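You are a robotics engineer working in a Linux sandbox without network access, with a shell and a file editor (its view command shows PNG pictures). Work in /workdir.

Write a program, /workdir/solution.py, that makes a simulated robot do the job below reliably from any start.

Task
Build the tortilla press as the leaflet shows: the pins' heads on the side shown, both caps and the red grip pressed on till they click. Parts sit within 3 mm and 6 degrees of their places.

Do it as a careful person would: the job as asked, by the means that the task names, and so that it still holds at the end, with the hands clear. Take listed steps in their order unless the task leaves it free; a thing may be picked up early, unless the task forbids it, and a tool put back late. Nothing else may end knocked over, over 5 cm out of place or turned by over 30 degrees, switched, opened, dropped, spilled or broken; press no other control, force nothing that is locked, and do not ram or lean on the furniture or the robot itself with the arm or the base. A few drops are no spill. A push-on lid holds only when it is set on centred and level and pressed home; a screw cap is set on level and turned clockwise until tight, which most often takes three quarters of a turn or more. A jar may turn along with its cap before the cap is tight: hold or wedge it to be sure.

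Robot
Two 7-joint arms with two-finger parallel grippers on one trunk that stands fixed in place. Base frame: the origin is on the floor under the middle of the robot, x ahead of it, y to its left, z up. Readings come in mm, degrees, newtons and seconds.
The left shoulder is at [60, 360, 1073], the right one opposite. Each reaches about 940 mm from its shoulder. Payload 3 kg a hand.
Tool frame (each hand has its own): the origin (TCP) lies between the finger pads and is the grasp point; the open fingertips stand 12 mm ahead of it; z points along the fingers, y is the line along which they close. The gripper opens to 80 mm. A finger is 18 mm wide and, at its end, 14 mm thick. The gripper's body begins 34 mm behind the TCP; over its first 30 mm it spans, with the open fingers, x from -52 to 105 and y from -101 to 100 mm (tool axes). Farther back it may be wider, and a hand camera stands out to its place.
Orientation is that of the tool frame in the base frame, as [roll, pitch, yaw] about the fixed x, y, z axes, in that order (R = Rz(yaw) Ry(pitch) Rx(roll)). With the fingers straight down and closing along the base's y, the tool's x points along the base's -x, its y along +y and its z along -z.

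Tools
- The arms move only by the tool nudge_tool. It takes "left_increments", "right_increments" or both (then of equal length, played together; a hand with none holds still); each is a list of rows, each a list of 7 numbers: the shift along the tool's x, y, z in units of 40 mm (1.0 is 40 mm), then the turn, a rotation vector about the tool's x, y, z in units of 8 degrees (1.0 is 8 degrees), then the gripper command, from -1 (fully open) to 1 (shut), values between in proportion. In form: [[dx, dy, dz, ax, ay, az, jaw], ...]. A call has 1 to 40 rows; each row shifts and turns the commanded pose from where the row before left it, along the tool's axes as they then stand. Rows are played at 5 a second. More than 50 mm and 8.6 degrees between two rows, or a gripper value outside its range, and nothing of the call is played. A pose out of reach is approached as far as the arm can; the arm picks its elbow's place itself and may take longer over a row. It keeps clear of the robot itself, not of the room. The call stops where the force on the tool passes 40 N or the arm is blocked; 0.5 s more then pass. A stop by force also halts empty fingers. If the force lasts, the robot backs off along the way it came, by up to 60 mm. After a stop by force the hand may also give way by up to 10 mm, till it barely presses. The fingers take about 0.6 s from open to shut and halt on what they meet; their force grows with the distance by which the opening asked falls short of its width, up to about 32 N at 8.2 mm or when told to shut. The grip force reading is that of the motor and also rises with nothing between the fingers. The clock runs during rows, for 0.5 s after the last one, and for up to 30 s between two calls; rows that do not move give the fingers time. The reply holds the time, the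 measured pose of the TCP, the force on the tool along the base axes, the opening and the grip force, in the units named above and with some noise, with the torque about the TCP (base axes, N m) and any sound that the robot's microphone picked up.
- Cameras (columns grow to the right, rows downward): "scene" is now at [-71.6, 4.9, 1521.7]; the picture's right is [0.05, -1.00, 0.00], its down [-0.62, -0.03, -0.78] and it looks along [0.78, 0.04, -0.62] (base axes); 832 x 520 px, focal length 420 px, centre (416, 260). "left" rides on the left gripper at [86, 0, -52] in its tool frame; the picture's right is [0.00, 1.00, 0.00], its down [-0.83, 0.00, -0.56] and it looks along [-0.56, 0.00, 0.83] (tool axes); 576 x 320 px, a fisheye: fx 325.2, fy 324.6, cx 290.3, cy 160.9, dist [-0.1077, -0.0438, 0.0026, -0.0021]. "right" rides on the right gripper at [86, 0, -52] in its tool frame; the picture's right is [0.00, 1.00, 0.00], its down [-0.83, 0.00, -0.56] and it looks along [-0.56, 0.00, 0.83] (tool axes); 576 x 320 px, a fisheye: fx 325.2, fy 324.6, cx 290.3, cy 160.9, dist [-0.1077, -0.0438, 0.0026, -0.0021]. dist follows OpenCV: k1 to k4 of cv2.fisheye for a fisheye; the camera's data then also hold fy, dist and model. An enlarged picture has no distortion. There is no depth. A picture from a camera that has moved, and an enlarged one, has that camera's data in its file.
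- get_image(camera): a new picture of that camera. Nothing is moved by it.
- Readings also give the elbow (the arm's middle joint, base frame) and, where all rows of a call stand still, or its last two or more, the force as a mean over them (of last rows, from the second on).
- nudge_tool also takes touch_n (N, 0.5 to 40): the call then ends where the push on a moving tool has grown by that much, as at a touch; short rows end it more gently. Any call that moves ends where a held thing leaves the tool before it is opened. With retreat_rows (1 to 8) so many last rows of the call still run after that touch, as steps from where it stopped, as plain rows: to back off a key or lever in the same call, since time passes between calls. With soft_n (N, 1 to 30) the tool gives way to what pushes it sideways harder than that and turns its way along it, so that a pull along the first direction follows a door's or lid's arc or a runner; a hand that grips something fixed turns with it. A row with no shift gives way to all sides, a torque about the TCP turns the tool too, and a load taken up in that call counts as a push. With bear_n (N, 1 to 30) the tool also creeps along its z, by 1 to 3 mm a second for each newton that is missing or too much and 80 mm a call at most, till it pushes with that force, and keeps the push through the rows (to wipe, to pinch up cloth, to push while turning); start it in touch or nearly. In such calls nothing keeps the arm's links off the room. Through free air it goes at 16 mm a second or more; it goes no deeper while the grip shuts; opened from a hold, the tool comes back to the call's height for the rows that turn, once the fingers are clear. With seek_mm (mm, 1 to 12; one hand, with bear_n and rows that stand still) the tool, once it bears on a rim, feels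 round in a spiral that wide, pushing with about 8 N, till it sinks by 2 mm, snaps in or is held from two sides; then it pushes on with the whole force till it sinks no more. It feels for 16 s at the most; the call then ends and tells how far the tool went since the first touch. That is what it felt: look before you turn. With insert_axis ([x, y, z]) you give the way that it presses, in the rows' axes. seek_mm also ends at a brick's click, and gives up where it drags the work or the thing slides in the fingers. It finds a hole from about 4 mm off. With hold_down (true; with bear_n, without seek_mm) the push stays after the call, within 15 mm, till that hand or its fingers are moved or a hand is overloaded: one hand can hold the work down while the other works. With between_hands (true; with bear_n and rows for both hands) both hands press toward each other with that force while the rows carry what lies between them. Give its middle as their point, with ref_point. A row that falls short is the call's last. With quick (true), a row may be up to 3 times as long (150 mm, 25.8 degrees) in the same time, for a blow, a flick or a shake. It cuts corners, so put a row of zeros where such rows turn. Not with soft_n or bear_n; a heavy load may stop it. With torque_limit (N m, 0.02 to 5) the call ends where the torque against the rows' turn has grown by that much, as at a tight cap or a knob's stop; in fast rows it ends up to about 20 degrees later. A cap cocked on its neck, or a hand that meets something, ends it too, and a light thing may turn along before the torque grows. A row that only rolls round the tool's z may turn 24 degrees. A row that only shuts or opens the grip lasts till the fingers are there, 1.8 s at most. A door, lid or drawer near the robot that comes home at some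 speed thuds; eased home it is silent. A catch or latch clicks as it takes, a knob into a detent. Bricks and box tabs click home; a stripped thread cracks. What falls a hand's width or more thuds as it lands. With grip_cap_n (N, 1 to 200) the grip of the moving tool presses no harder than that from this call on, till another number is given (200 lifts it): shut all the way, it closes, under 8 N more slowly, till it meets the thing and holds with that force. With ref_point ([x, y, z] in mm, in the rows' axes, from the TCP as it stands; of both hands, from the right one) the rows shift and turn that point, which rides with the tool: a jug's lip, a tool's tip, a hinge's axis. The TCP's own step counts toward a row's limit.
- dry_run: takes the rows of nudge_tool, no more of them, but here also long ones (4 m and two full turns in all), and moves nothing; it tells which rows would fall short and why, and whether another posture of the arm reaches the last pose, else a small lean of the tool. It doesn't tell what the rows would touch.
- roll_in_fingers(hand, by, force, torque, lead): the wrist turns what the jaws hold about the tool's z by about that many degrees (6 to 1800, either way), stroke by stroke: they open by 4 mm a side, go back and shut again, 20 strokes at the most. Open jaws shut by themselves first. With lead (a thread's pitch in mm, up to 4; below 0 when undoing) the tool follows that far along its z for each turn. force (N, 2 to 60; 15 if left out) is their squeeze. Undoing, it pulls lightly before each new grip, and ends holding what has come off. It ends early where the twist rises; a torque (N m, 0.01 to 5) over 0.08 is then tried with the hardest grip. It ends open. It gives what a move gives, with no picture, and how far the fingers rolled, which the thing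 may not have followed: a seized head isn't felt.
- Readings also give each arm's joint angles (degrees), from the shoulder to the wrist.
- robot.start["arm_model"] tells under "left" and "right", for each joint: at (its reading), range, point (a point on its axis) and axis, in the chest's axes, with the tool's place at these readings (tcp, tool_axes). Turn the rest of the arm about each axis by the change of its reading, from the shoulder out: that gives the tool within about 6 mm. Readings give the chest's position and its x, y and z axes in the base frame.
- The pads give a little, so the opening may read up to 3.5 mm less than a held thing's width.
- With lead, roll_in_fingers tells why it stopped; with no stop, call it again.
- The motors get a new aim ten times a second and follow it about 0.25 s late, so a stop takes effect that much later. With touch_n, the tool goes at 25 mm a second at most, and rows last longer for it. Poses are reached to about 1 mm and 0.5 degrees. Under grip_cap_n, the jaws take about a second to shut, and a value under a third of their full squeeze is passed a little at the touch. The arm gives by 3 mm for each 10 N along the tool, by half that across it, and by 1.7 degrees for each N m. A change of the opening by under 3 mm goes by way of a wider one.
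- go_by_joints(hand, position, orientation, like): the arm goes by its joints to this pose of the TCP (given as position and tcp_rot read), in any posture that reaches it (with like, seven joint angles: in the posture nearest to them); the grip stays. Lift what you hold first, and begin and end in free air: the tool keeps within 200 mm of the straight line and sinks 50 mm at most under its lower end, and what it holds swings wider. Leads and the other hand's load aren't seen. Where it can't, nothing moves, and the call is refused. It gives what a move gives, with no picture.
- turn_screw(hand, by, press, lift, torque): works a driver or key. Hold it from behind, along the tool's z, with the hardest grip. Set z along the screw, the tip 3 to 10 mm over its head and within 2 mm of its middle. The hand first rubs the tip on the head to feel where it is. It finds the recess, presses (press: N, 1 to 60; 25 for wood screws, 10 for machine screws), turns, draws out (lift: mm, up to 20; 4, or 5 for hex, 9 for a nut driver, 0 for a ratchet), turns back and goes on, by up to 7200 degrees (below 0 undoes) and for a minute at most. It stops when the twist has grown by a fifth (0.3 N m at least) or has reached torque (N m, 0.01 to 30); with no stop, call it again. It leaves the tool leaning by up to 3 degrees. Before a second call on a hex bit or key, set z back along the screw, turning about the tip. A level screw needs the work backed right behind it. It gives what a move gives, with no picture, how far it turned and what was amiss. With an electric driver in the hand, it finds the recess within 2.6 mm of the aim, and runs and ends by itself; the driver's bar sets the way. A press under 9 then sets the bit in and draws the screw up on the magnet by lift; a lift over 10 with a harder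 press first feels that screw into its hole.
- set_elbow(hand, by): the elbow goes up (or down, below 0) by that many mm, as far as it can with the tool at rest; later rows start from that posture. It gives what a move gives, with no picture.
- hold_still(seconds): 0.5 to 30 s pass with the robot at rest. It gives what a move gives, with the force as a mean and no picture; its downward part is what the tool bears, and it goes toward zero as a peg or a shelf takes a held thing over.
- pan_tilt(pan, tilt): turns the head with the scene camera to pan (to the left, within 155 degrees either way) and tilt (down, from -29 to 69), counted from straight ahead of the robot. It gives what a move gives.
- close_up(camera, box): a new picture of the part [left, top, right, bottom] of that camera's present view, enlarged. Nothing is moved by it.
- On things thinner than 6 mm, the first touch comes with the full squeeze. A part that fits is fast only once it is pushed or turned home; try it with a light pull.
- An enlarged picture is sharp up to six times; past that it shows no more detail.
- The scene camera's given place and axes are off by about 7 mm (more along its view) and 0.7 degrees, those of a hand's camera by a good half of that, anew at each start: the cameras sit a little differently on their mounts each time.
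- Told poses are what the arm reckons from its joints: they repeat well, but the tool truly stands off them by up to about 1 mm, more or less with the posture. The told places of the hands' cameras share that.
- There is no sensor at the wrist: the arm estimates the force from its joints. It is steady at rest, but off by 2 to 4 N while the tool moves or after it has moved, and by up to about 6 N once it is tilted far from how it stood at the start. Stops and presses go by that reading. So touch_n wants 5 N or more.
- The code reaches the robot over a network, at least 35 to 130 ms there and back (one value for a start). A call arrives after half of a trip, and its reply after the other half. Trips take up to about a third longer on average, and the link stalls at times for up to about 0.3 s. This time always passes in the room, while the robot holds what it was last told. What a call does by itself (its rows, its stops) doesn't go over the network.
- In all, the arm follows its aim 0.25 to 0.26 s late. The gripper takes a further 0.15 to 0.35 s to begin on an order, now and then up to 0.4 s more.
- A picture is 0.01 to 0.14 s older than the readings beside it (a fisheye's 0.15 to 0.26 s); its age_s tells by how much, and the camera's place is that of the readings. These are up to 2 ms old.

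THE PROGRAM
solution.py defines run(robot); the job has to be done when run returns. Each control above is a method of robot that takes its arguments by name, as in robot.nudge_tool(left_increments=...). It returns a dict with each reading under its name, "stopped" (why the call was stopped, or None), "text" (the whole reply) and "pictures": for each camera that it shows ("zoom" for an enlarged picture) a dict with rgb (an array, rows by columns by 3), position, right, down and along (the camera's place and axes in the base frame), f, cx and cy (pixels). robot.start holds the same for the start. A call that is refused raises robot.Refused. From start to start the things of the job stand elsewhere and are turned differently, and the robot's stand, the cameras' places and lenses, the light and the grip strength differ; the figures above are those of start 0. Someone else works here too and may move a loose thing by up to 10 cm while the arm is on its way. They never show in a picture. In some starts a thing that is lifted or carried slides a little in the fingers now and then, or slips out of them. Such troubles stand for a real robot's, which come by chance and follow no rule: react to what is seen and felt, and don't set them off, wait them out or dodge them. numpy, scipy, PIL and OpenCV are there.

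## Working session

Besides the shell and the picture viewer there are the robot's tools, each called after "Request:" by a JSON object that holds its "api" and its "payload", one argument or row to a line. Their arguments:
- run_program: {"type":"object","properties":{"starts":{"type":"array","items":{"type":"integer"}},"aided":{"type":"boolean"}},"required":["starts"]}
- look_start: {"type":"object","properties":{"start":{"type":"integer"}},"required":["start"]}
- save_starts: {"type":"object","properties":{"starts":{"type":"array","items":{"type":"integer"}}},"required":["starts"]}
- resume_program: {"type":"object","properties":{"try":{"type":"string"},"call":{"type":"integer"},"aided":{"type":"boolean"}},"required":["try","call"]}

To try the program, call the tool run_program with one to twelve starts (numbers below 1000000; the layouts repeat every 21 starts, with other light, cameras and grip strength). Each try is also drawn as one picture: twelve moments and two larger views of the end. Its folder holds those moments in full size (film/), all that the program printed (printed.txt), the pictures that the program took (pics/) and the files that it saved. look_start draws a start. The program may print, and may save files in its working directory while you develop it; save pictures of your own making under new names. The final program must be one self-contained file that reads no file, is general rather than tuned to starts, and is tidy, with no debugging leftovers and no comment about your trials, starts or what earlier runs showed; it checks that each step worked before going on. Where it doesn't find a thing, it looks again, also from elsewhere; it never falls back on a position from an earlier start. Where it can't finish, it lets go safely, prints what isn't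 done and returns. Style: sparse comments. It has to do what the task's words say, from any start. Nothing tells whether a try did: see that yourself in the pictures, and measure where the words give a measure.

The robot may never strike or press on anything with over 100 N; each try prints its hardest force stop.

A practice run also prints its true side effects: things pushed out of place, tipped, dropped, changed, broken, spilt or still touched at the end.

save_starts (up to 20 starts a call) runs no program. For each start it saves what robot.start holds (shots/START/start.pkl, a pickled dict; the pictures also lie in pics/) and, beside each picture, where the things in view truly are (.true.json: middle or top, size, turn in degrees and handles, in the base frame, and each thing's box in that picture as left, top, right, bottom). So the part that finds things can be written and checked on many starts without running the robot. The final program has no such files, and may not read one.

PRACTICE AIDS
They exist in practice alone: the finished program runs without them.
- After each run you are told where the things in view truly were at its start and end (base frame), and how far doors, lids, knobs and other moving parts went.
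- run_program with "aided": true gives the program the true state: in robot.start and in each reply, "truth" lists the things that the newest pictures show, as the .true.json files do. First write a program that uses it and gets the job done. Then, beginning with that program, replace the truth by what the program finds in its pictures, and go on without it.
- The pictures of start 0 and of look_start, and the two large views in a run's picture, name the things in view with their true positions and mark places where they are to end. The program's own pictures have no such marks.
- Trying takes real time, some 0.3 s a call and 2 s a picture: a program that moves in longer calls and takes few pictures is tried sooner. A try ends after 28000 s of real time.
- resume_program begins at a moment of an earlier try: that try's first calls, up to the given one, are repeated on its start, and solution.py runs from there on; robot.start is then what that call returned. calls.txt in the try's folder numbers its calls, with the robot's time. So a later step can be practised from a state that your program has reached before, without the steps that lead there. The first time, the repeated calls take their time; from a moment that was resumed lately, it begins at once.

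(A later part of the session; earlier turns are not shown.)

```bash
cd /workdir; cat src/a_shapes.py src/b_vision.py
```

```text
"""Builds the tortilla press. Lengths are in mm, angles in degrees, poses are 4 x 4 matrices."""
import contextlib
import itertools

import cv2
import numpy as np
from numpy.linalg import inv, norm
from scipy.spatial.transform import Rotation

X, Y, Z = np.eye(3)


class Setback(Exception):
    """A step did not work out; it may be tried again."""


# ---------------------------------------------------------------- geometry

def rot(vector):
    return Rotation.from_rotvec(np.array(vector, float), degrees=True).as_matrix()


def turn_of(R):
    return Rotation.from_matrix(R[:3, :3]).as_rotvec(degrees=True)


def frame(p=(0, 0, 0), R=np.eye(3)):
    T = np.eye(4)
    T[:3, :3], T[:3, 3] = R, p
    return T


def level(x, y, z, yaw=0):
    return frame((x, y, z), rot(Z * yaw))


def shifted(T, by):
    return frame(T[:3, 3] + by, T[:3, :3])


def turned(T, vector, pivot=None):
    pivot = T[:3, 3] if pivot is None else pivot
    R = rot(vector)
    return frame(pivot + R @ (T[:3, 3] - pivot), R @ T[:3, :3])


def apply(T, points):
    return np.asarray(points) @ T[:3, :3].T + T[:3, 3]


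def unit(v):
    return v / np.maximum(norm(v, axis=-1, keepdims=True), 1e-9)


def yaw_of(T):
    return np.degrees(np.arctan2(T[1, 0], T[0, 0]))


def wrap(angle, period=360):
    return (angle + period / 2) % period - period / 2


def swing(a, b):
    """The shortest turn that takes direction a to direction b."""
    axis = np.cross(a, b)
    return unit(axis) * np.degrees(np.arctan2(norm(axis), a @ b))


def apart(A, B):
    return norm(A[:3, 3] - B[:3, 3]), norm(turn_of(inv(A) @ B))


def grid(*axes):
    return np.stack(np.meshgrid(*axes, indexing='ij'), -1).reshape(-1, len(axes))


def spread(reach, step):
    n = int(np.ceil(reach / step))
    return np.arange(-n, n + 1) * step


def cube(middle, half):
    return middle + grid(*[[-half, half]] * 3)


def thinned(array, most):
    return array[np.linspace(0, len(array) - 1, min(most, len(array))).astype(int)]


# ---------------------------------------------------------------- shapes of the parts

def arc(u, v, radius, start, end, n):
    a = np.radians(np.linspace(start, end, n))
    return np.c_[u + radius * np.cos(a), v + radius * np.sin(a)]


def polygon(n, flats, phase):
    return arc(0, 0, flats / 2 / np.cos(np.pi / n), phase, phase + 360, n + 1)[:-1]


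def disc(diameter, u=0, v=0):
    return arc(u, v, diameter / 2, 0, 360, 25)[:-1]


def rect(u0, u1, v0, v1):
    return np.array([[u0, v0], [u1, v0], [u1, v1], [u0, v1]], float)


def rounded(u0, u1, v0, v1, r):
    corners = rect(u0 + r, u1 - r, v0 + r, v1 - r)
    return np.vstack([arc(u, v, r, 180 + 90 * i, 270 + 90 * i, 4) for i, (u, v) in enumerate(corners)])


def lift(profile, axis, w):
    return np.insert(profile, axis, w, axis=1)


class Solid:
    """A convex profile drawn out along an axis, with bevelled ends."""

    def __init__(self, profile, axis, lo, hi, colour=None, bevels=(0, 0)):
        mid, half = (profile.max(0) + profile.min(0)) / 2, np.ptp(profile, axis=0) / 2
        layers = [(lo, bevels[0]), (lo + bevels[0], 0), (hi - bevels[1], 0), (hi, bevels[1])]
        rings = np.array([lift(mid + (profile - mid) * (1 - b / half), axis, w) for w, b in dict.fromkeys(layers)])
        ahead = np.roll(rings, -1, 1)
        sides = unit(np.cross(ahead[:-1] - rings[:-1], rings[1:] - rings[:-1]))
        sides *= np.sign(((rings[:-1] - rings.mean((0, 1))) * sides).sum(-1))[..., None]
        end = lift(0 * profile, axis, 1)[None]
        faces = np.concatenate([-end, sides, end])
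        around = np.stack([rings, ahead, faces[:-1], faces[1:]], 2)
        along = np.stack([rings[:-1], rings[1:], sides, np.roll(sides, 1, 1)], 2)
        self.edges = np.concatenate([around, along]).reshape(-1, 4, 3)
        self.normals = np.vstack([sides.reshape(-1, 3), -end[0, 0], end[0, 0]])
        self.offsets = np.r_[(sides * rings[:-1]).sum(-1).ravel(), -lo, hi]
        self.lo, self.hi = rings.min((0, 1)), rings.max((0, 1))
        self.colour = colour

    def distance(self, points):
        outside = norm(np.maximum(np.maximum(self.lo - points, points - self.hi), 0), axis=1)
        near = outside < 25
        outside[near] = np.maximum(np.where(outside[near] > 0, outside[near], -np.inf),
                                   (points[near] @ self.normals.T - self.offsets).max(1))
        return outside

    def blocks(self, points, rays):
        hit = norm(np.cross((self.lo + self.hi) / 2 - points, rays), axis=1) < norm(self.hi - self.lo) / 2
        rate = rays[hit] @ self.normals.T
        t = (self.offsets - 0.15 - points[hit] @ self.normals.T) / np.where(abs(rate) < 1e-9, 1e-9, rate)
        hit[hit] = np.maximum(np.where(rate < 0, t, 0).max(1), 0) < np.where(rate >= 0, t, 1e9).min(1)
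        return hit


def mark(a, b, normal):
    """Lines drawn on a face."""
    a, b, normal = np.broadcast_arrays(np.atleast_2d(a), b, normal)
    return np.stack([a, b, normal, normal], 1).astype(float)


def hole(diameter, u, v, axis, w, side):
    ring = lift(disc(diameter, u, v), axis, w)
    return mark(ring, np.roll(ring, -1, 0), np.eye(3)[axis] * side)


def groove(profile, x):
    ring = lift(profile, 0, x)
    ahead = np.roll(ring, -1, 0)
    return mark(ring, ahead, unit((ring + ahead) * [0, 1, 1]))


class Shape:
    """Solids and marks, with points on their edges and inside them for matching pictures."""

    def __init__(self, solids, marks=(), step=2.0, height=0.0, period=None, outline=True):
        self.solids, self.height, self.period = solids, height, period
        features = [s.edges for s in solids if outline] + list(marks)
        edges = np.concatenate(features)
        counts = np.maximum(1, np.round(norm(edges[:, 1] - edges[:, 0], axis=1) / step)).astype(int)
        a, b, self.face1, self.face2 = np.repeat(edges, counts, 0).transpose(1, 0, 2)
        self.points = a + (b - a) * np.concatenate([(np.arange(n) + 0.5) / n for n in counts])[:, None]
        self.tangents = unit(b - a)
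        self.feature = np.repeat(np.repeat(np.arange(len(features)), list(map(len, features))), counts)
        self.drawn = self.feature >= len(features) - len(marks)
        self.sharp = (self.face1 * self.face2).sum(1) < 0.87
        self.lo, self.hi = np.min([s.lo for s in solids], 0), np.max([s.hi for s in solids], 0)
        self.centre, self.radius = (self.lo + self.hi) / 2, norm(self.hi - self.lo) / 2
        self.corners = grid(*zip(self.lo, self.hi))
        self.skin = thinned(self.points[~self.drawn], 400)
        self.inner = {}
        for colour in sorted({s.colour for s in solids} - {None}):
            own = [s for s in solids if s.colour == colour]
            cloud = np.vstack([s.lo + (s.hi - s.lo) * grid(*[np.linspace(0.1, 0.9, 5)] * 3) for s in own])
            self.inner[colour] = thinned(cloud[np.min([s.distance(cloud) for s in own], 0) < -0.5], 97)

    def distance(self, points):
        return np.min([s.distance(points) for s in self.solids], 0)


def base_shape():
    solids = [Solid(rounded(-126, 126, -85, 85, 2.3), 2, 2.4, 32.5, 'brown', (1.8, 1.8)),
              Solid(rect(118, 122, 30, 93.9), 1, -17, 17, 'brown')]
    marks = []
    for (x, top, z), y in itertools.product([(-109.2, 78.7, 62.6), (105.2, 110, 94)], (-25.05, 25.05)):
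        profile = np.vstack([[[x - 17, 30], [x + 17, 30]], arc(x + 7, top - 10, 10, 0, 90, 7),
                             arc(x - 7, top - 10, 10, 90, 180, 7)])
        solids.append(Solid(profile, 1, y - 8.05, y + 8.05, 'brown', (1, 1)))
        for side in (-1, 1):
            marks.append(hole(11.2, x, z, 1, y + 8.05 * side, side))
    return Shape(solids, marks)


def plate_shape():
    arm = np.vstack([[[35.2, 20], [35.2, 41.9]], arc(-92.65, 30.95, 10.95, 90, 270, 13)])
    return Shape([Solid(rounded(-72.8, 103.6, -85, 85, 6), 2, 0, 20, 'brown', (1.4, 1.4)),
                  Solid(arm, 1, -16, 16, 'beech', (0.5, 0.5)),
                  Solid(disc(16, -53.3), 2, 40, 50, None, (0, 0.5))]
                 + [Solid(disc(8, 71.7, y), 2, 19, 32.1, 'beech', (0, 0.5)) for y in (-15, 15)],
                 [hole(11.1, -91.3, 30.3, 1, 16 * side, side) for side in (-1, 1)])


def block_shape():
    return Shape([Solid(rect(-20, 20, -28, 28), 2, -15, 15, 'teal', (1, 1))],
                 [hole(10.9, 0, y, 2, 15 * side, side) for y in (-15, 15) for side in (-1, 1)], 1.2, 15)


def lever_shape():
    bar = np.vstack([[[-99, 11], [-99, -11]], arc(116, 0, 11, -90, 90, 13)])
    return Shape([Solid(bar, 1, -16, 16, 'beech', (0.95, 0.95)), Solid(disc(9.8), 0, -127, -98, None, (0.9, 0))],
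                 [hole(11.1, 116, 0, 1, 16 * side, side) for side in (-1, 1)], 2, 11)


def socket_shape(profile, length, colour, bore, band):
    return Shape([Solid(profile, 0, -length / 2, length / 2, colour, (0.8, 0.8))],
                 [hole(bore + 1.6, 0, 0, 0, length / 2, 1), groove(profile, band)],
                 1, profile[:, 1].max(), 360 / len(profile))


def pin_solids(y=0, z=0):
    return [Solid(polygon(6, 19, 0) + [y, z], 0, -48.5, -30.4, 'steel', (1, 1)),
            Solid(disc(8, y, z), 0, -31.5, 47.8, 'steel', (0, 1.1))]


def rest_solids():
    return [Solid(rect(x0, x1, -60, 60), 2, z0, z1, 'beech')
            for x0, x1, z0, z1 in [(-49.5, 24, 0, 4.5), (-15.8, -7.8, 4, 16.7), (16.2, 24, 4, 16.7)]]


def leaflet_shape():
    def on_face(y, z):
        return [z * 148 / 265 - 0.1, y, z]
    face = unit(np.array([-265, 0, 148.0]))
    lines = [mark(on_face(-201, z), on_face(202, z), face) for z in (8, 85, 162, 238)]
    lines += [mark(on_face(y, 85), on_face(y, 238), face) for y in (-201, -100, 0.5, 101, 202)]
    return Shape([Solid(np.array([[0, 0], [193, 0], [148, 265.0]]), 1, -210, 210)], lines, 5)


def finger_shape(width):
    """Both fingers in the tool frame; the marks are the sharp edges of their pads."""
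    solids, marks = [], []
    for side in (-1, 1):
        def at(x, y, z):
            return [x, side * (width / 2 + y), z]
        tip, shank = rect(0, 14.6, -6.3, 10.5), np.array([[8.3, -6.3], [16, -6.3], [27, -21], [27, -34], [14, -34]])
        solids += [Solid((p + [width / 2, 0]) * [side, 1], 0, -x, x) for p, x in ((tip, 9), (shank, 10))]
        marks += [mark(a, b, X) for a, b in [
            (at(8.8, 9.3, -5.3), at(8.8, 9.3, 6)), (at(8.8, 2, 8.9), at(8.8, 12, 8.9)),
            (at(8.8, 2, -6.3), at(8.8, 8, -6.3)), (at(-8.7, 1, -6.3), at(-8.7, 7.3, -6.3)),
            (at(7.8, 8.3, -6.3), at(-7.7, 8.3, -6.3))]]
    return Shape(solids, marks, 0.5, outline=False)


SHAPES = {
    'base': base_shape(), 'plate': plate_shape(), 'block': block_shape(), 'lever': lever_shape(),
    'grip': socket_shape(polygon(8, 28, 22.5), 85, 'red', 10.9, 12.5),
    'cap': socket_shape(polygon(6, 19, 0), 20, 'brass', 8.8, -4),
    'pin': Shape(pin_solids(), (), 1, 9.5, 60), 'leaflet': leaflet_shape(), 'rest': Shape(rest_solids()),
    'full rest': Shape(rest_solids() + pin_solids(-28, 14.7) + pin_solids(28, 14.7)),
}


class Thing:
    """A part or a piece of the room. It lies loose, or goes along with its carrier: a hand or the base."""

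    def __init__(self, kind):
        self.kind, self.shape = kind, SHAPES[kind]
        self.carrier = self.local = None

    @property
    def pose(self):
        return self.local if self.carrier is None else self.carrier.pose @ self.local

    @pose.setter
    def pose(self, T):
        self.local = T if self.carrier is None else inv(self.carrier.pose) @ T

    def attach(self, carrier):
        T = self.pose
        self.carrier = carrier
        self.pose = T


# ---------------------------------------------------------------- pictures

# Mean and spread of log(red / green) and log(green / blue), against the grey of the room.
COLOURS = {'brown': (0.37, 0.25, 0.10, 0.13), 'beech': (0.19, 0.32, 0.08, 0.11), 'teal': (-0.60, -0.02, 0.25, 0.12),
           'red': (0.88, 0.12, 0.25, 0.15), 'brass': (0.20, 0.80, 0.12, 0.28), 'steel': (0.01, 0.0, 0.08, 0.10)}


def logs(rgb):
    return np.log(rgb.astype(np.float32) + 8)


def chroma(rgb):
    return -np.diff(logs(rgb), axis=-1)


def grey_of(rgb):
    tones = chroma(rgb[::3, ::3])[(rgb[::3, ::3].min(-1) > 50) & (rgb[::3, ::3].max(-1) < 245)]
    grey = np.median(tones, 0)
    for reach in (0.2, 0.1, 0.06):
        grey = np.median(tones[norm(tones - grey, axis=1) < reach], 0)
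    return grey


def likeness(tones, colour):
    model = np.array(COLOURS[colour], np.float32)
    return np.exp(-0.5 * (((tones - model[:2]) / model[2:]) ** 2).sum(-1))


def edge_maps(rgb):
    """Edge strength from 0 to 1 for each of eight directions of the normal."""
    image = cv2.GaussianBlur(np.log(rgb.astype(np.float32) + 25), (0, 0), 0.7)
    gx, gy = (cv2.Sobel(image, cv2.CV_32F, *d, scale=1 / 8) for d in ((1, 0), (0, 1)))
    xx, xy, yy = (gx * gx).sum(-1), (gx * gy).sum(-1), (gy * gy).sum(-1)
    maps = []
    for a in np.arange(8) * np.pi / 8:
        across = np.cos(a) ** 2 * xx + np.sin(2 * a) * xy + np.sin(a) ** 2 * yy
        strength = np.maximum(across - 4 * (xx + yy - across), 0)
        maps.append((strength / (strength + 0.045 ** 2)).astype(np.float32))
    return maps


class Shot:
    """A picture without distortion, and the pose of its camera."""

    def __init__(self, rgb, f, centre, pose, grey, screen=()):
        self.rgb, self.f, self.centre, self.pose, self.grey = rgb, f, np.array(centre), pose, grey
        self.screen = list(screen)
        self.size = np.array(rgb.shape[1::-1])
        self.smooth = cv2.GaussianBlur(rgb.astype(np.float32) / 100, (0, 0), 0.9)

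    def project(self, points):
        q = (points - self.pose[:3, 3]) @ self.pose[:3, :3]
        return self.centre + self.f * q[..., :2] / np.maximum(q[..., 2:], 5)

    def inside(self, pixels, border=4):
        return ((pixels > border) & (pixels < self.size - 1 - border)).all(-1)

    def scale(self, points):
        return self.f / max(np.median((points - self.pose[:3, 3]) @ self.pose[:3, 2]), 20)

    def sample(self, image, pixels):
        return cv2.remap(image, pixels.astype(np.float32), None, cv2.INTER_LINEAR, borderMode=cv2.BORDER_REPLICATE)

    def from_above(self, image, xs, ys, z):
        return self.sample(image, self.project(grid(xs, ys, [z])).reshape(len(xs), len(ys), 2))

    def hidden(self, points, cover):
        rays, hit = unit(self.pose[:3, 3] - points), np.zeros(len(points), bool)
        for shape, T in cover:
            near = ~hit & (norm(np.cross(apply(T, shape.centre) - points, rays), axis=1) < shape.radius)
            if near.any():
                p, r = apply(inv(T), points[near]), rays[near] @ T[:3, :3]
                hit[near] = np.any([s.blocks(p, r) for s in shape.solids], 0)
        return hit

    def edges(self, shape, T, cover=(), most=900):
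        """The edge points of a shape that this picture should show, their normals in it, and their weights."""
        rays = unit(apply(inv(T), self.pose[:3, 3]) - shape.points)
        a, b = (shape.face1 * rays).sum(1), (shape.face2 * rays).sum(1)
        outline = (a > 0) != (b > 0)
        shown = outline | ((shape.sharp | shape.drawn) & (np.minimum(a, b) > 0.12))
        index = np.flatnonzero(shown & self.inside(self.project(apply(T, shape.points))))
        sizes = np.bincount(shape.feature[index])
        # Small features get more than their share of the points: they tell one end from the other.
        share = 1.3 * most / np.sqrt(sizes[shape.feature[index]]) / max(np.sqrt(sizes).sum(), 1)
        index = index[np.diff(np.cumsum(np.minimum(share, 1)).astype(int), prepend=0) > 0]
        if len(shape.skin):
            index = index[~self.hidden(apply(T, shape.points[index]), [(shape, T), *self.screen, *cover])]
        points = apply(T, shape.points[index])
        along = unit(self.project(points + 0.01 * shape.tangents[index] @ T[:3, :3].T) - self.project(points))
        return shape.points[index], along[:, ::-1] * [1, -1], np.where(outline | shape.drawn, 1, 0.4)[index]

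    def steps(self, pixels, normals, reach):
        """Offsets and heights of the five strongest changes along each normal."""
        k = np.arange(-reach - 2, reach + 3)
        line = pixels[:, None] + k[:, None] * normals[:, None]
        sideways = (normals[:, ::-1] * [1, -1])[:, None]
        profile = np.mean([self.sample(self.smooth, line + o * sideways) for o in (-2, -1, 0, 1, 2)], 0)
        change = norm(profile[:, 2:] - profile[:, :-2], axis=-1)
        a, b, c = change[:, :-2], change[:, 1:-1], change[:, 2:]
        heights = np.where((b > a) & (b >= c), b, 0)
        offsets = k[2:-2] + 0.5 * (a - c) / np.minimum(a - 2 * b + c, -1e-6)
        best = np.argsort(-heights, 1)[:, :5]
        return np.take_along_axis(offsets, best, 1), np.take_along_axis(heights, best, 1)


class Matcher:
    """Scores many poses of a shape against the edges and colours in a part of a picture."""

    def __init__(self, shot, shape, around, reach, step):
        self.shot, self.shape = shot, shape
        pixels = shot.project(cube(around, reach + shape.radius))
        self.origin = np.clip(pixels.min(0), 0, shot.size - 16).astype(int)
        end = np.clip(pixels.max(0), self.origin + 16, shot.size).astype(int)
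        crop = shot.rgb[self.origin[1]:end[1], self.origin[0]:end[0]]
        zoom = min(1, 2.2 / (step * shot.scale(around[None])))
        self.size = np.maximum(np.round((end - self.origin) * zoom), 8).astype(int)
        self.zoom = self.size / (end - self.origin)
        small = cv2.resize(crop, tuple(map(int, self.size)), interpolation=cv2.INTER_AREA)
        maps = [(m + cv2.dilate(m, np.ones((3, 3)))) / 2 for m in edge_maps(small)]
        maps += [likeness(chroma(small) - shot.grey, colour) for colour in shape.inner]
        self.maps = np.pad(maps, ((0, 0), (1, 1), (1, 1)), constant_values=0.25)

    def lookup(self, layers, points, shifts):
        R, shot = self.shot.pose[:3, :3], self.shot
        q = ((points - shot.pose[:3, 3]) @ R).astype(np.float32) + (shifts @ R).astype(np.float32)[:, None]
        scale = shot.f / np.maximum(q[..., 2], 5)
        u, v = (np.clip((q[..., i] * scale + shot.centre[i] - self.origin[i] + 0.5) * self.zoom[i] + 1,
                        0, self.size[i] + 1).astype(int) for i in (0, 1))
        return self.maps[layers, v, u]

    def scores(self, T, shifts, cover=()):
        shot, shape = self.shot, self.shape
        points, normals, weights = shot.edges(shape, T, cover, 160)
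        if len(points) < 12:
            return np.zeros(len(shifts))
        layers = np.round(np.arctan2(normals[:, 1], normals[:, 0]) * 8 / np.pi).astype(int) % 8
        score = self.lookup(layers, apply(T, points), shifts) @ weights / weights.sum()
        tints = []
        for layer, (colour, cloud) in enumerate(shape.inner.items(), 8):
            rays = unit(apply(inv(T), shot.pose[:3, 3]) - cloud)
            covered = np.any([s.blocks(cloud, rays) & (s.colour != colour) for s in shape.solids], 0)
            cloud = apply(T, cloud[~covered])
            cloud = cloud[~shot.hidden(cloud, shot.screen + list(cover)) & shot.inside(shot.project(cloud))]
            if len(cloud) > 5:
                tints.append(self.lookup(layer, thinned(cloud, 30), shifts).mean(1))
        return score * (0.4 + 0.6 * np.minimum(np.mean(tints, 0) / 0.6, 1)) if tints else score


def search(shot, shape, guesses, shifts, step, cover=lambda T: (), keep=3):
    """The best few distinct poses among the guesses, each tried at all shifts."""
    matcher = Matcher(shot, shape, apply(guesses[0], shape.centre), abs(shifts).max(), step)
    found = []
    for T in guesses:
        scores = matcher.scores(T, shifts, cover(T))
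        found.append((scores.max(), shifted(T, shifts[scores.argmax()])))
    best = []
    for score, T in sorted(found, key=lambda f: -f[0]):
        if len(best) < keep and all(np.max(np.divide(apart(T, B), (4 * step, 20))) > 1 for _, B in best):
            best.append((score, T))
    return best


def fit(shots, shape, T, sigmas, reach, axes=np.eye(3), prior=None, pivot=None, cover=lambda T: ()):
    """Pulls a pose onto the edges in the pictures; gives it with the share of its edges that are found.

    sigmas tell how far it may shift along and turn about the axes from the prior pose.
    """
    prior = T if prior is None else prior
    pivot = prior[:3, 3] if pivot is None else pivot
    both = np.kron(np.eye(2), axes)
    stiffness = both @ np.diag(np.array(sigmas, float) ** -2) @ both.T
    scales = [shot.scale(apply(T, shape.corners)) for shot in shots]
    support = 0
    for width in np.geomspace(max(reach, 0.8 / max(scales)), 0.8 / max(scales), 6):
        seen = []
        for shot, scale in zip(shots, scales):
            points, normals, weights = shot.edges(shape, T, cover(T))
            if len(points) >= 12:
                pixels, blur = shot.project(apply(T, points)), max(0.8, width * scale)
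                steps = shot.steps(pixels, normals, int(np.clip(2.5 * blur, 3, 60)))
                seen.append((shot, points, normals, weights, pixels, blur, max(1.3, 0.3 * scale), *steps))
        if not seen:
            return T, 0
        for _ in range(3):
            carried = T @ inv(prior)
            hub = apply(carried, pivot)
            H, g, hits, total = stiffness.copy(), -stiffness @ np.r_[hub - pivot, turn_of(carried)], 0, 0
            for shot, points, normals, weights, pixels, blur, tolerance, offsets, heights in seen:
                world, R = apply(T, points), shot.pose[:3, :3]
                now = shot.project(world)
                errors = offsets - ((now - pixels) * normals).sum(1)[:, None]
                merits = np.clip(heights / 0.2, 0, 1) * (heights > 0.03) * np.exp(-0.5 * (errors / blur) ** 2)
                error, merit = errors[np.arange(len(now)), merits.argmax(1)], merits.max(1)
                slope = np.c_[normals * shot.f, -((now - shot.centre) * normals).sum(1)] @ R.T
                slope /= ((world - shot.pose[:3, 3]) @ R[:, 2])[:, None]
                J = np.c_[slope, np.radians(np.cross(world - hub, slope))]
                w = 0.3 * merit * weights / blur ** 2
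                H, g = H + J.T @ (J * w[:, None]), g + J.T @ (w * error)
                hits += weights @ (np.clip(heights / 0.1, 0, 1) * (heights > 0.03) * (abs(errors) < tolerance)).max(1)
                total += weights.sum()
            move = np.linalg.solve(H, g)
            T, support = shifted(turned(T, move[3:], hub), move[:3]), hits / total
    return T, support
```

```bash
cd /workdir; cat src/c_room.py src/d_arm.py
```

```text
# ---------------------------------------------------------------- the counter and what lies on it

COUNTER_HEIGHT, COUNTER_DEPTH = 915, 480
TINTS = {'base': 'brown', 'plate': 'brown', 'block': 'teal', 'lever': 'beech', 'grip': 'red', 'rest': 'beech',
         'cap': 'brass', 'pin': 'steel'}
PIN_SLOTS = [frame((0, y, 14.7)) for y in (-28, 28)]


def stances(kind):
    """The ways in which a part can lie on a level face; the usual one comes first."""
    usual = frame((0, 0, SHAPES[kind].height))
    return {'pin': [frame((0, 0, 7.4), rot(Y * 4))],
            'cap': [usual, frame((0, 0, 10), rot(Y * 90)), frame((0, 0, 10), rot(Y * -90))],
            'block': [usual, frame((0, 0, 20), rot(Y * 90)), frame((0, 0, 28), rot(X * 90))],
            'lever': [usual, frame((0, 0, 16), rot(X * 90))]}.get(kind, [usual])


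def camera_pose(picture):
    axes = Rotation.from_matrix(np.c_[picture['right'], picture['down'], picture['along']]).as_matrix()
    return frame(picture['position'], axes)


class Room:
    """What is known of the counter and the things on it."""

    def __init__(self):
        kinds = ['leaflet', 'base', 'plate', 'block', 'lever', 'grip', 'rest', 'cap', 'cap', 'pin', 'pin']
        self.things = [Thing(kind) for kind in kinds]
        self.leaflet, self.base, self.plate, self.block, self.lever, self.grip, self.rest = self.things[:7]
        self.top, self.front, self.right = COUNTER_HEIGHT, None, None
        self.misses = []

    def known(self, *but):
        return [t for t in self.things if t.local is not None and t not in but]

    def others(self, thing):
        return [t for t in self.known(thing) if t.carrier is not thing]

    def floor_at(self, x, y):
        """The height of what lies under a point: the counter, the base or the plate on it."""
        slabs = [t for t in (self.base, self.plate) if t.local is not None
                 and t.shape.solids[0].distance(apply(inv(t.pose), [[x, y, t.pose[2, 3] + 10]]))[0] < 0]
        return max([self.top] + [t.pose[2, 3] + t.shape.solids[0].hi[2] for t in slabs])

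    def cover(self, thing, riders_only=False):
        """What may hide a thing, for any pose that it is tried in."""
        def shapes(T):
            return [(t.shape, T @ t.local if t.carrier is thing else t.pose) for t in self.known(thing)
                    if t.carrier is thing or not riders_only]
        return shapes

    def find_counter(self, shot):
        """The front edge is the long line that has the widest blank stretch behind it; it ends at the right corner."""
        xs, ys = np.arange(330, 1000, 2.0), np.arange(550, -800, -2.0)
        strength = cv2.dilate(edge_maps(shot.from_above(shot.rgb, xs, ys, self.top))[4], np.ones((3, 1)))
        rows, columns = np.indices(strength.shape, np.float32)
        sheared = np.array([shot.sample(strength, np.dstack([columns, rows + slope * ys / 2]))
                            for slope in np.linspace(-0.06, 0.06, 31)])
        lines = np.percentile(sheared[..., ys > -300], 25, axis=2)
        marked = np.r_[np.flatnonzero(lines.max(0) > 0.25), len(xs)]
        if len(marked) < 2 or np.diff(marked).max() < 100:
            raise Setback('the edge of the counter is not in view')
        last = marked[np.diff(marked).argmax()]
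        near = slice(max(last - 5, 0), last + 1)
        slope, row = np.unravel_index(sheared[:, near][..., ys > -300].mean(2).argmax(), lines[:, near].shape)
        line = sheared[slope, near][row]
        self.front, self.right = xs[near][row], ys[np.where(ys > -200, 0, line - 0.2).cumsum().argmax()]

    def settle(self, shots, thing, T, reach, slack=1.0):
        """Fits the pose of a thing that lies on something; slack is how well its height is known."""
        tilt = 2.5 if thing.kind == 'pin' else 0.3
        return fit(shots, thing.shape, T, (10, 10, slack, tilt, tilt, 5), reach, cover=self.cover(thing))

    def match(self, shot, thing, guess, reach, turn, slack=1.0):
        """The best pose near a guess, and a merit from 0 to 1."""
        shape = thing.shape
        step = max(min(shape.radius / 9, 4.5) * (1 if reach > 12 else 0.6), 1.5 / shot.scale(guess[None, :3, 3]))
        yaws = spread(turn, min(np.degrees(1.3 * step / shape.radius), 8))
        shifts = grid(spread(reach, step), spread(reach, step), [0])
        found = search(shot, shape, [turned(guess, Z * a) for a in yaws], shifts, step,
                       self.cover(thing, turn > 20))
        best = guess, 0
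        for score, T in found:
            if score > 0.8 * found[0][0]:
                T, support = self.settle([shot], thing, T, step, slack)
                best = max(best, (T, np.sqrt(score * support)), key=lambda b: b[1])
        return best

    def spots(self, shot, thing, z, count=4):
        """Where the picture has the colour of a thing, apart from the things that are accounted for."""
        free = np.ones(shot.rgb.shape[:2], np.float32)
        for other in self.others(thing):
            for solid in other.shape.solids:
                outline = cv2.convexHull(shot.project(apply(other.pose, solid.edges[:, 0])).astype(np.int32))
                if solid.colour in (None, TINTS[thing.kind]) or thing.kind == 'pin':
                    cv2.fillConvexPoly(free, outline, 0)
        xs, ys = self.front + np.arange(0, COUNTER_DEPTH, 2.0), self.right + np.arange(0, 1300, 2.0)
        view = shot.from_above(shot.rgb, xs, ys, z)
        heat = likeness(chroma(view) - shot.grey, TINTS[thing.kind])
        heat *= shot.from_above(cv2.erode(free, np.ones((7, 7)), borderValue=0), xs, ys, z)
        edgy = np.max(edge_maps(view), 0)
        heat *= edgy if thing.kind == 'pin' else np.minimum(cv2.GaussianBlur(edgy, (0, 0), 12) * 25, 1)
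        heat = cv2.GaussianBlur(heat, (0, 0), thing.shape.radius / 5, borderType=cv2.BORDER_CONSTANT)
        for _ in range(count):
            i, j = np.unravel_index(heat.argmax(), heat.shape)
            yield xs[i], ys[j]
            cv2.circle(heat, (int(j), int(i)), int(thing.shape.radius / 2.5 + 4), 0, -1)

    def is_free(self, thing, T):
        if apply(T, thing.shape.centre)[0] > self.front + COUNTER_DEPTH:
            return False
        return all(t.shape.distance(apply(inv(t.pose) @ T, thing.shape.skin)).min() > -7
                   and norm(t.pose[:3, 3] - T[:3, 3]) > 16 for t in self.others(thing))

    def guesses(self, shot, thing):
        """Poses to start from when a thing could be anywhere, each with how far to shift and turn it."""
        if thing.kind == 'leaflet':
            for y in range(0, 800, 160):
                yield level(self.front + 285, y, self.top), 90, 4
            return
        if thing.kind == 'pin' and self.rest.local is not None:
            for slot in PIN_SLOTS:
                yield self.rest.pose @ slot, 6, 4
        for stance in stances(thing.kind):
            height = apply(stance, thing.shape.centre)[2] if thing.shape.radius < 100 else 25
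            for x, y in self.spots(shot, thing, self.top + height):
                yield level(x, y, self.top) @ stance, 0.35 * thing.shape.radius + 9, 180
        if thing.kind in ('cap', 'pin', 'block', 'grip'):
            for slab, stance in itertools.product((self.plate, self.base), stances(thing.kind)):
                if slab.local is not None:
                    z = slab.pose[2, 3] + slab.shape.solids[0].hi[2]
                    for x, y in self.spots(shot, thing, z + stance[2, 3]):
                        if abs(self.floor_at(x, y) - z) < 1:
                            yield level(x, y, z) @ stance, 0.35 * thing.shape.radius + 9, 180

    def find(self, shot, thing, slack, close=False):
        """Looks for a thing all over a picture; from afar, not where a closer look has missed it twice."""
        best, before = (None, 0.45), thing.local
        misses = np.reshape([p for kind, p in self.misses if kind == thing.kind and not close], (-1, 3))
        thing.local = None
        if thing is self.rest and not any(t.kind == 'pin' for t in self.known()):
            thing.shape = SHAPES['full rest']
        for guess, reach, turn in self.guesses(shot, thing):
            T, merit = self.match(shot, thing, guess, reach, turn, slack)
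            if merit > best[1] and self.is_free(thing, T) and (norm(misses - T[:3, 3], axis=1) < 10).sum() < 2:
                best = T, merit
            if best[1] > (0.55 if thing.kind == 'pin' else 0.68):
                break
        thing.shape = SHAPES[thing.kind]
        thing.local = before if best[0] is None and thing in (self.base, self.leaflet) else best[0]
        return best[0] is not None

    def survey(self, shot, slack=0.25):
        """Confirms where the loose things were, and looks all over the counter for those that are not there."""
        loose = [t for t in self.things if t.carrier is None]
        lost = [t for t in loose if t.local is None]
        for thing in [t for t in loose if t not in lost]:
            T, merit = self.match(shot, thing, thing.pose, 8, 3, slack)
            if merit < 0.52 or sum(k == thing.kind and norm(p - T[:3, 3]) < 10 for k, p in self.misses) > 1:
                lost.append(thing)
            elif apart(T, thing.pose)[0] > 8:
                thing.pose = T
        for thing in lost:
            if thing not in (self.base, self.leaflet):
                thing.local = None
        for thing in sorted(lost, key=self.things.index):
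            self.find(shot, thing, slack)

    def rest_under(self, pin):
        """The pose of the rest as a pin in one of its slots has it; None if the pin lies elsewhere."""
        poses = (level(*pin.pose[:2, 3], self.top + slot[2, 3], yaw_of(pin.pose)) @ inv(slot) for slot in PIN_SLOTS)
        return next((T for T in poses if self.rest.local is not None and max(apart(T, self.rest.pose)) < 10), None)

    def on_rest(self):
        return [t for t in self.known() if t.kind == 'pin' and self.rest_under(t) is not None]

    def register(self, shot, seen):
        """The error in the pose of the scene camera, from where its picture puts the base and where that truly is."""
        T, support = fit([shot], self.base.shape, seen, (6, 6, 9, 0.6, 0.6, 0.6), 2, shot.pose[:3, :3],
                         self.base.pose, shot.pose[:3, 3], self.cover(self.base))
        return inv(shot.pose) @ self.base.pose @ inv(T) @ shot.pose


# ---------------------------------------------------------------- the arms and cameras

MOUNT = frame((86.1, 0, -51.6), Rotation.from_matrix([[0, -0.827, -0.5622], [1, 0, 0], [0, -0.5622, 0.827]]).as_matrix())
DOWN = np.diag([1.0, -1, -1])


def hull_points(x0, x1, y0, y1, z0, z1, step, padding):
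    points = grid(*[np.linspace(a, b, int(np.ceil((b - a) / step)) + 1) for a, b in ((x0, x1), (y0, y1), (z0, z1))])
    points = points[((points == points.min(0)) | (points == points.max(0))).any(1)]
    return np.c_[points, np.full(len(points), padding)]


# Boxes round the hand in the tool frame, each with a spacing for points on it and the room that these are to keep.
HAND_BOXES = [(-22, 22, -101, 101, -60, -34, 9, 2), (-32, 32, -101, 101, -100, -60, 16, 4),
              (-52, -30, -17, 17, -90, -34, 9, 2), (74, 111, -14, 14, -85, -48, 9, 4),
              (32, 74, -9, 9, -110, -68, 12, 3), (-50, 50, -50, 50, -280, -100, 30, 8)]
FINGER_BOXES = [(-9, 9, 0, 14, -6, 9, 4, 0.7), (-6, 6, 0, 13, 11, 12, 4, 0.7),
                (-10, 10, 10, 21, -14, -13, 5, 1), (-10, 10, 13, 27, -33, -21, 6, 1)]
PALM, FINGER = (np.vstack([hull_points(*box) for box in boxes]) for boxes in (HAND_BOXES, FINGER_BOXES))
HAND, KNUCKLE = (Shape([Solid(rect(*box[:4]), 2, *box[4:6]) for box in HAND_BOXES[:n]], step=50) for n in (6, 1))


def hand_points(opening):
    finger = FINGER + [0, opening / 2, 0, 0]
    return np.vstack([PALM, finger, finger * [1, -1, 1, 1]])


def pointing(heading, tilt=0, lean=0):
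    """Fingers down with the camera toward a heading; tilt lowers the camera, lean turns about the heading."""
    return rot(Z * heading) @ rot(X * lean) @ rot(Y * tilt) @ DOWN


HEAD_POSES = [(7, 36), (0, 40), (13, 33)]
PARKING = {1: frame((400, 480, 1270), pointing(180)), -1: frame((400, -275, 1270), pointing(180))}


class Arm:
    """One arm: its readings, its kinematics and its camera."""

    def __init__(self, side, start):
        self.side, self.sign = side, 1 if side == 'left' else -1
        model, chest = start['arm_model'][side], frame(start['chest position'], np.array(start['chest axes']).T)
        self.zero, self.limits = np.array(model['at']), np.array(model['range'])
        self.hubs, self.axes = apply(chest, model['point']), unit(np.array(model['axis']) @ chest[:3, :3].T)
        self.tool = chest @ frame(model['tcp'], Rotation.from_matrix(np.array(model['tool_axes']).T).as_matrix())
        self.roll_sense = np.sign(self.axes[6] @ self.tool[:3, 2])
        self.lens = start['pictures'][side]
        self.mount, self.grey = MOUNT, grey_of(self.lens['rgb'])
        self.size = np.array(self.lens['rgb'].shape[1::-1])
        self.asked, self.load, self.width = 80, None, None
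        self.read(start)

    def read(self, reply):
        def value(name):
            return np.array(reply[f'{self.side}_{name}'], float)
        self.pose = frame(value('position'), Rotation.from_euler('xyz', value('tcp_rot'), degrees=True).as_matrix())
        self.joints, self.force = value('joint angles'), value('contact_force')
        self.opening = float(value('gripper_width'))

    def forward(self, joints):
        turns = rot(self.axes * (joints - self.zero)[:, None])
        R, p, axes, hubs = np.eye(3), np.zeros(3), np.zeros((7, 3)), np.zeros((7, 3))
        for i in range(7):
            axes[i], hubs[i] = R @ self.axes[i], R @ self.hubs[i] + p
            R = R @ turns[i]
            p = hubs[i] - R @ self.hubs[i]
        return frame(p, R) @ self.tool, axes, hubs

    def correction(self, joints, goal, swivel=None):
        """The least change of the joints toward a pose, and how far off it is; swivel is for the third joint."""
        T, axes, hubs = self.forward(joints)
        pull, twist = (0, 0) if swivel is None else (50, np.radians(swivel - joints[2]))
        error = np.r_[goal[:3, 3] - T[:3, 3], 200 * np.radians(turn_of(goal @ inv(T))), pull * twist]
        J = np.vstack([np.cross(axes, T[:3, 3] - hubs).T, 200 * axes.T, pull * np.eye(7)[2]])
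        step = np.degrees(np.linalg.solve(J.T @ J + 20 * np.eye(7), J.T @ error))
        return step * min(1, 25 / (abs(step).max() + 1e-9)), norm(error)

    def spare(self, joints):
        return np.minimum(joints - self.limits[:, 0], self.limits[:, 1] - joints).min()

    def posture(self, goal, inward=0):
        """Joint angles for a pose, with the elbow up or swung inward by some degrees; None if it is out of reach."""
        out = goal[:3, 3] - self.hubs[0]
        if norm(out) > 920:
            return None
        joints = np.array([-self.sign * np.degrees(np.arctan2(out[1], out[0])), 25, 0, 80, 0, 90, 0])
        joints[6] = self.roll_sense * turn_of(inv(self.forward(joints)[0]) @ goal)[2]
        for _ in range(16):
            step, error = self.correction(joints, goal, -inward)
            if error < 1:
                joints[6] = wrap(joints[6] - self.limits[6].mean()) + self.limits[6].mean()
                return joints if self.spare(joints) > 9 and joints[3] > 36 else None
            joints = joints + step
            joints[3] = max(joints[3], 30)
        return None

    def track(self, joints, path):
        """The postures that the arm takes along a path."""
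        postures = []
        for T in path:
            for _ in range(3):
                joints = joints + self.correction(joints, T)[0]
            postures.append(joints)
        return postures

    def elbow(self, joints):
        return self.forward(joints)[2][3]

    def links(self, joints):
        """Balls round the elbow and the forearm."""
        _, axes, hubs = self.forward(joints)
        along = hubs[4] + np.outer(np.linspace(0, 1, 6), axes[4] * (axes[4] @ (hubs[3] - hubs[4])))
        return np.c_[np.vstack([along, hubs[3] + 55 * axes[3], hubs[3] - 55 * axes[3]]), np.full(8, 60)]

    def leg(self, start, end, stride, like=None):
        """Poses along a straight line; a long roll goes the way round that the wrist allows in the end posture."""
        tip = swing(start[:3, 2], end[:3, 2])
        roll = turn_of(start[:3, :3].T @ rot(-tip) @ end[:3, :3])[2]
        like = self.posture(end) if like is None and abs(roll) > 20 else like
        if like is not None:
            a = self.posture(start) if apart(start, self.pose)[1] > 5 else None
            wanted = self.roll_sense * (like - (self.joints if a is None else a))[6]
            roll = wanted + wrap(roll - wanted)
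        shift = end[:3, 3] - start[:3, 3]
        n = int(max(1, np.ceil(max(norm(shift) / stride, np.hypot(norm(tip), roll) / 7))))
        shares = np.cumsum([0.4] + [1] * n + [0.4]) / (n + 0.8) if n > 2 else np.arange(1, n + 1) / n
        return [frame(start[:3, 3] + s * shift, rot(s * tip) @ start[:3, :3] @ rot(Z * s * roll)) for s in shares]

    def rows(self, poses):
        steps = [inv(a) @ b for a, b in zip([self.pose] + poses, poses)]
        return [[*map(float, s[:3, 3] / 40), *map(float, turn_of(s) / 8), 1 - self.asked / 40] for s in steps]

    def pixels(self, points):
        """Where points lie in the fisheye picture."""
        lens, q = self.lens, apply(inv(self.pose @ self.mount), points)
        angle = np.minimum(np.arctan2(norm(q[:, :2], axis=1), q[:, 2]), 1.1)
        radius = angle * (1 + sum(k * angle ** (2 * i + 2) for i, k in enumerate(lens['dist'])))
        return unit(q[:, :2]) * radius[:, None] * [lens['f'], lens['fy']] + [lens['cx'], lens['cy']]

    def sees(self, point):
        return np.all(abs(self.pixels([point]) - self.size / 2) < self.size / 2)

    def box(self, points, widest):
        """The part of the picture that holds these points."""
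        pixels = self.pixels(points)
        lo, hi = np.clip(pixels.min(0) - 6, 0, self.size), np.clip(pixels.max(0) + 6, 0, self.size)
        half = np.minimum(np.clip((hi - lo).max(), 90, widest), self.size) / 2
        middle = np.clip((lo + hi) / 2, half, self.size - half)
        return [int(v) for v in np.r_[middle - half, middle + half]]


class Body:
    """The calls to the robot."""

    def __init__(self, robot):
        self.robot = robot
        self.left, self.right = self.arms = [Arm(side, robot.start) for side in ('left', 'right')]
        self.scene, self.scene_error, self.clicks = robot.start['pictures']['scene'], np.eye(4), 0

    def other(self, arm):
        return self.left if arm is self.right else self.right

    def call(self, name, **arguments):
        try:
            reply = getattr(self.robot, name)(**arguments)
        except self.robot.Refused as refusal:
            raise Setback(f'{name} was refused: {refusal}') from None
        if 'left_position' in reply:
            for arm in self.arms:
                arm.read(reply)
        heard = reply['text'].partition('heard:')[2].partition('\n')[0]
        self.clicks += ('snap' in heard or 'click' in heard) - ('pop' in heard)
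        return reply

    def play(self, paths, pause=0, **options):
        """Plays a path for each arm given; tells why it was stopped, if it was."""
        length = max(map(len, paths.values())) + pause
        rows = {arm: arm.rows(path + (path[-1:] or [arm.pose]) * (length - len(path))) for arm, path in paths.items()}
        for first in range(0, length, 40):
            chunk = {f'{arm.side}_increments': rows[arm][first:first + 40] for arm in rows}
            if stopped := self.call('nudge_tool', **chunk, **options)['stopped']:
                return stopped
        return None

    def follow(self, arm, path):
        stopped = self.play({arm: path}, 1)
        distance, angle = apart(arm.pose, path[-1])
        if stopped or distance > 12 or angle > 4:
            raise Setback(f'the {arm.side} hand did not get to its place ({stopped})')

    def go(self, arm, goal, stride=25):
        self.follow(arm, arm.leg(arm.pose, goal, stride))

    def trim(self, arm, goal, within=0.6):
        for _ in range(3):
            if np.all(np.array(apart(arm.pose, goal)) < (within, 0.7 * within)):
                break
            self.go(arm, goal, 10)

    def feel(self, arm, goal, force=8, stride=5):
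        """Goes straight toward a pose and stops at a touch; tells whether it touched."""
        return bool(self.play({arm: arm.leg(arm.pose, goal, stride)}, touch_n=force))

    def swing_elbow(self, arm, joints):
        """Takes another posture with the hand in the same pose."""
        turn = Rotation.from_matrix(arm.pose[:3, :3]).as_euler('xyz', degrees=True)
        self.call('go_by_joints', hand=arm.side, position=arm.pose[:3, 3].tolist(), orientation=turn.tolist(),
                  like=joints.tolist())

    def set_jaws(self, arm, opening):
        arm.asked = float(opening)
        self.play({arm: []}, 3)

    def shut(self, arm, opening=0):
        """Closes the fingers gently, then squeezes."""
        arm.asked = float(opening)
        self.play({arm: []}, 1, grip_cap_n=12)
        self.play({arm: []}, 3, grip_cap_n=200)

    def zoom(self, camera, box):
        return self.call('close_up', camera=camera, box=box)['pictures']['zoom']

    def shoot(self, arm, points, widest=np.inf):
        picture = self.zoom(arm.side, arm.box(points, widest))
        return Shot(picture['rgb'], picture['f'], (picture['cx'] - 0.5, picture['cy'] - 0.5), arm.pose @ arm.mount,
                    arm.grey, [(finger_shape(arm.opening), arm.pose), (KNUCKLE, arm.pose)])

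    def shoot_scene(self, points):
        whole, size = self.scene, np.array(self.scene['rgb'].shape[1::-1])
        q = apply(inv(camera_pose(whole) @ self.scene_error), points)
        pixels = whole['f'] * q[:, :2] / q[:, 2:] + [whole['cx'], whole['cy']]
        half = size * np.clip(((np.ptp(pixels, axis=0) + 8) / size).max(), 1 / 6, 1) / 2
        middle = np.clip((pixels.min(0) + pixels.max(0)) / 2, half, size - half)
        picture = self.zoom('scene', [int(v) for v in np.r_[middle - half, middle + half]])
        hands = [(shape, arm.pose) for arm in self.arms for shape in (HAND, finger_shape(arm.opening))]
        return Shot(picture['rgb'], picture['f'], (picture['cx'] - 0.5, picture['cy'] - 0.5),
                    camera_pose(picture) @ self.scene_error, grey_of(whole['rgb']), hands)

    def calibrate(self, arm):
        """Finds how the camera sits on the hand from where it sees the finger pads."""
        best = 0
        for opening in (80, 68, 56):
            if opening != arm.asked:
                self.set_jaws(arm, opening)
            fingers = finger_shape(arm.opening)
            shot = self.shoot(arm, apply(arm.pose, grid([-14, 14], [-1, 1], [-6, 12]) * [1, arm.opening / 2 + 22, 1]))
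            shot.pose, shot.screen = MOUNT, []
            (_, T), = search(shot, fingers, [np.eye(4)], grid(*[spread(11, 1)] * 3), 1)
            T, support = fit([shot], fingers, T, (4, 4, 4, 0.4, 0.3, 0.4), 1, prior=np.eye(4))
            if support > best:
                best, arm.mount = support, inv(T) @ MOUNT
            if best > 0.75:
                break

    def panorama(self, ahead):
        """The scene picture with enlarged tiles set in along the counter."""
        self.scene = whole = self.call('get_image', camera='scene')['pictures']['scene']
        height, width = whole['rgb'].shape[:2]
        rgb = cv2.resize(whole['rgb'], None, fx=3, fy=3, interpolation=cv2.INTER_CUBIC).astype(np.float32)
        f, centre, pose = 3 * whole['f'], 3 * np.array([whole['cx'], whole['cy']]) - 0.5, camera_pose(whole)
        for left, y in ((24, 650), (264, 100), (504, -400)):
            q = apply(inv(pose), [ahead, y, COUNTER_HEIGHT + 20])
            top = int(np.clip(whole['cy'] + whole['f'] * q[1] / q[2] - 85, 0, height - 170))
            tile = self.zoom('scene', [left, top, left + 272, top + 170])
            scale = f / tile['f']
            warp = np.c_[scale * np.eye(2), centre - scale * (np.array([tile['cx'], tile['cy']]) - 0.5)]
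            fade = np.pad(np.ones(np.array(tile['rgb'].shape[:2]) - 40, np.float32), 20, 'linear_ramp')
            fade, tile = (cv2.warpAffine(image, warp, (3 * width, 3 * height)) for image in (fade, tile['rgb']))
            gain = np.median((rgb[fade > 0.99][::9] + 1) / (tile[fade > 0.99][::9] + 1.0), 0)
            rgb += fade[..., None] * (tile * gain.astype(np.float32) - rgb)
        return Shot(np.clip(rgb, 0, 255).astype(np.uint8), f, centre, pose @ self.scene_error, grey_of(whole['rgb']))
```

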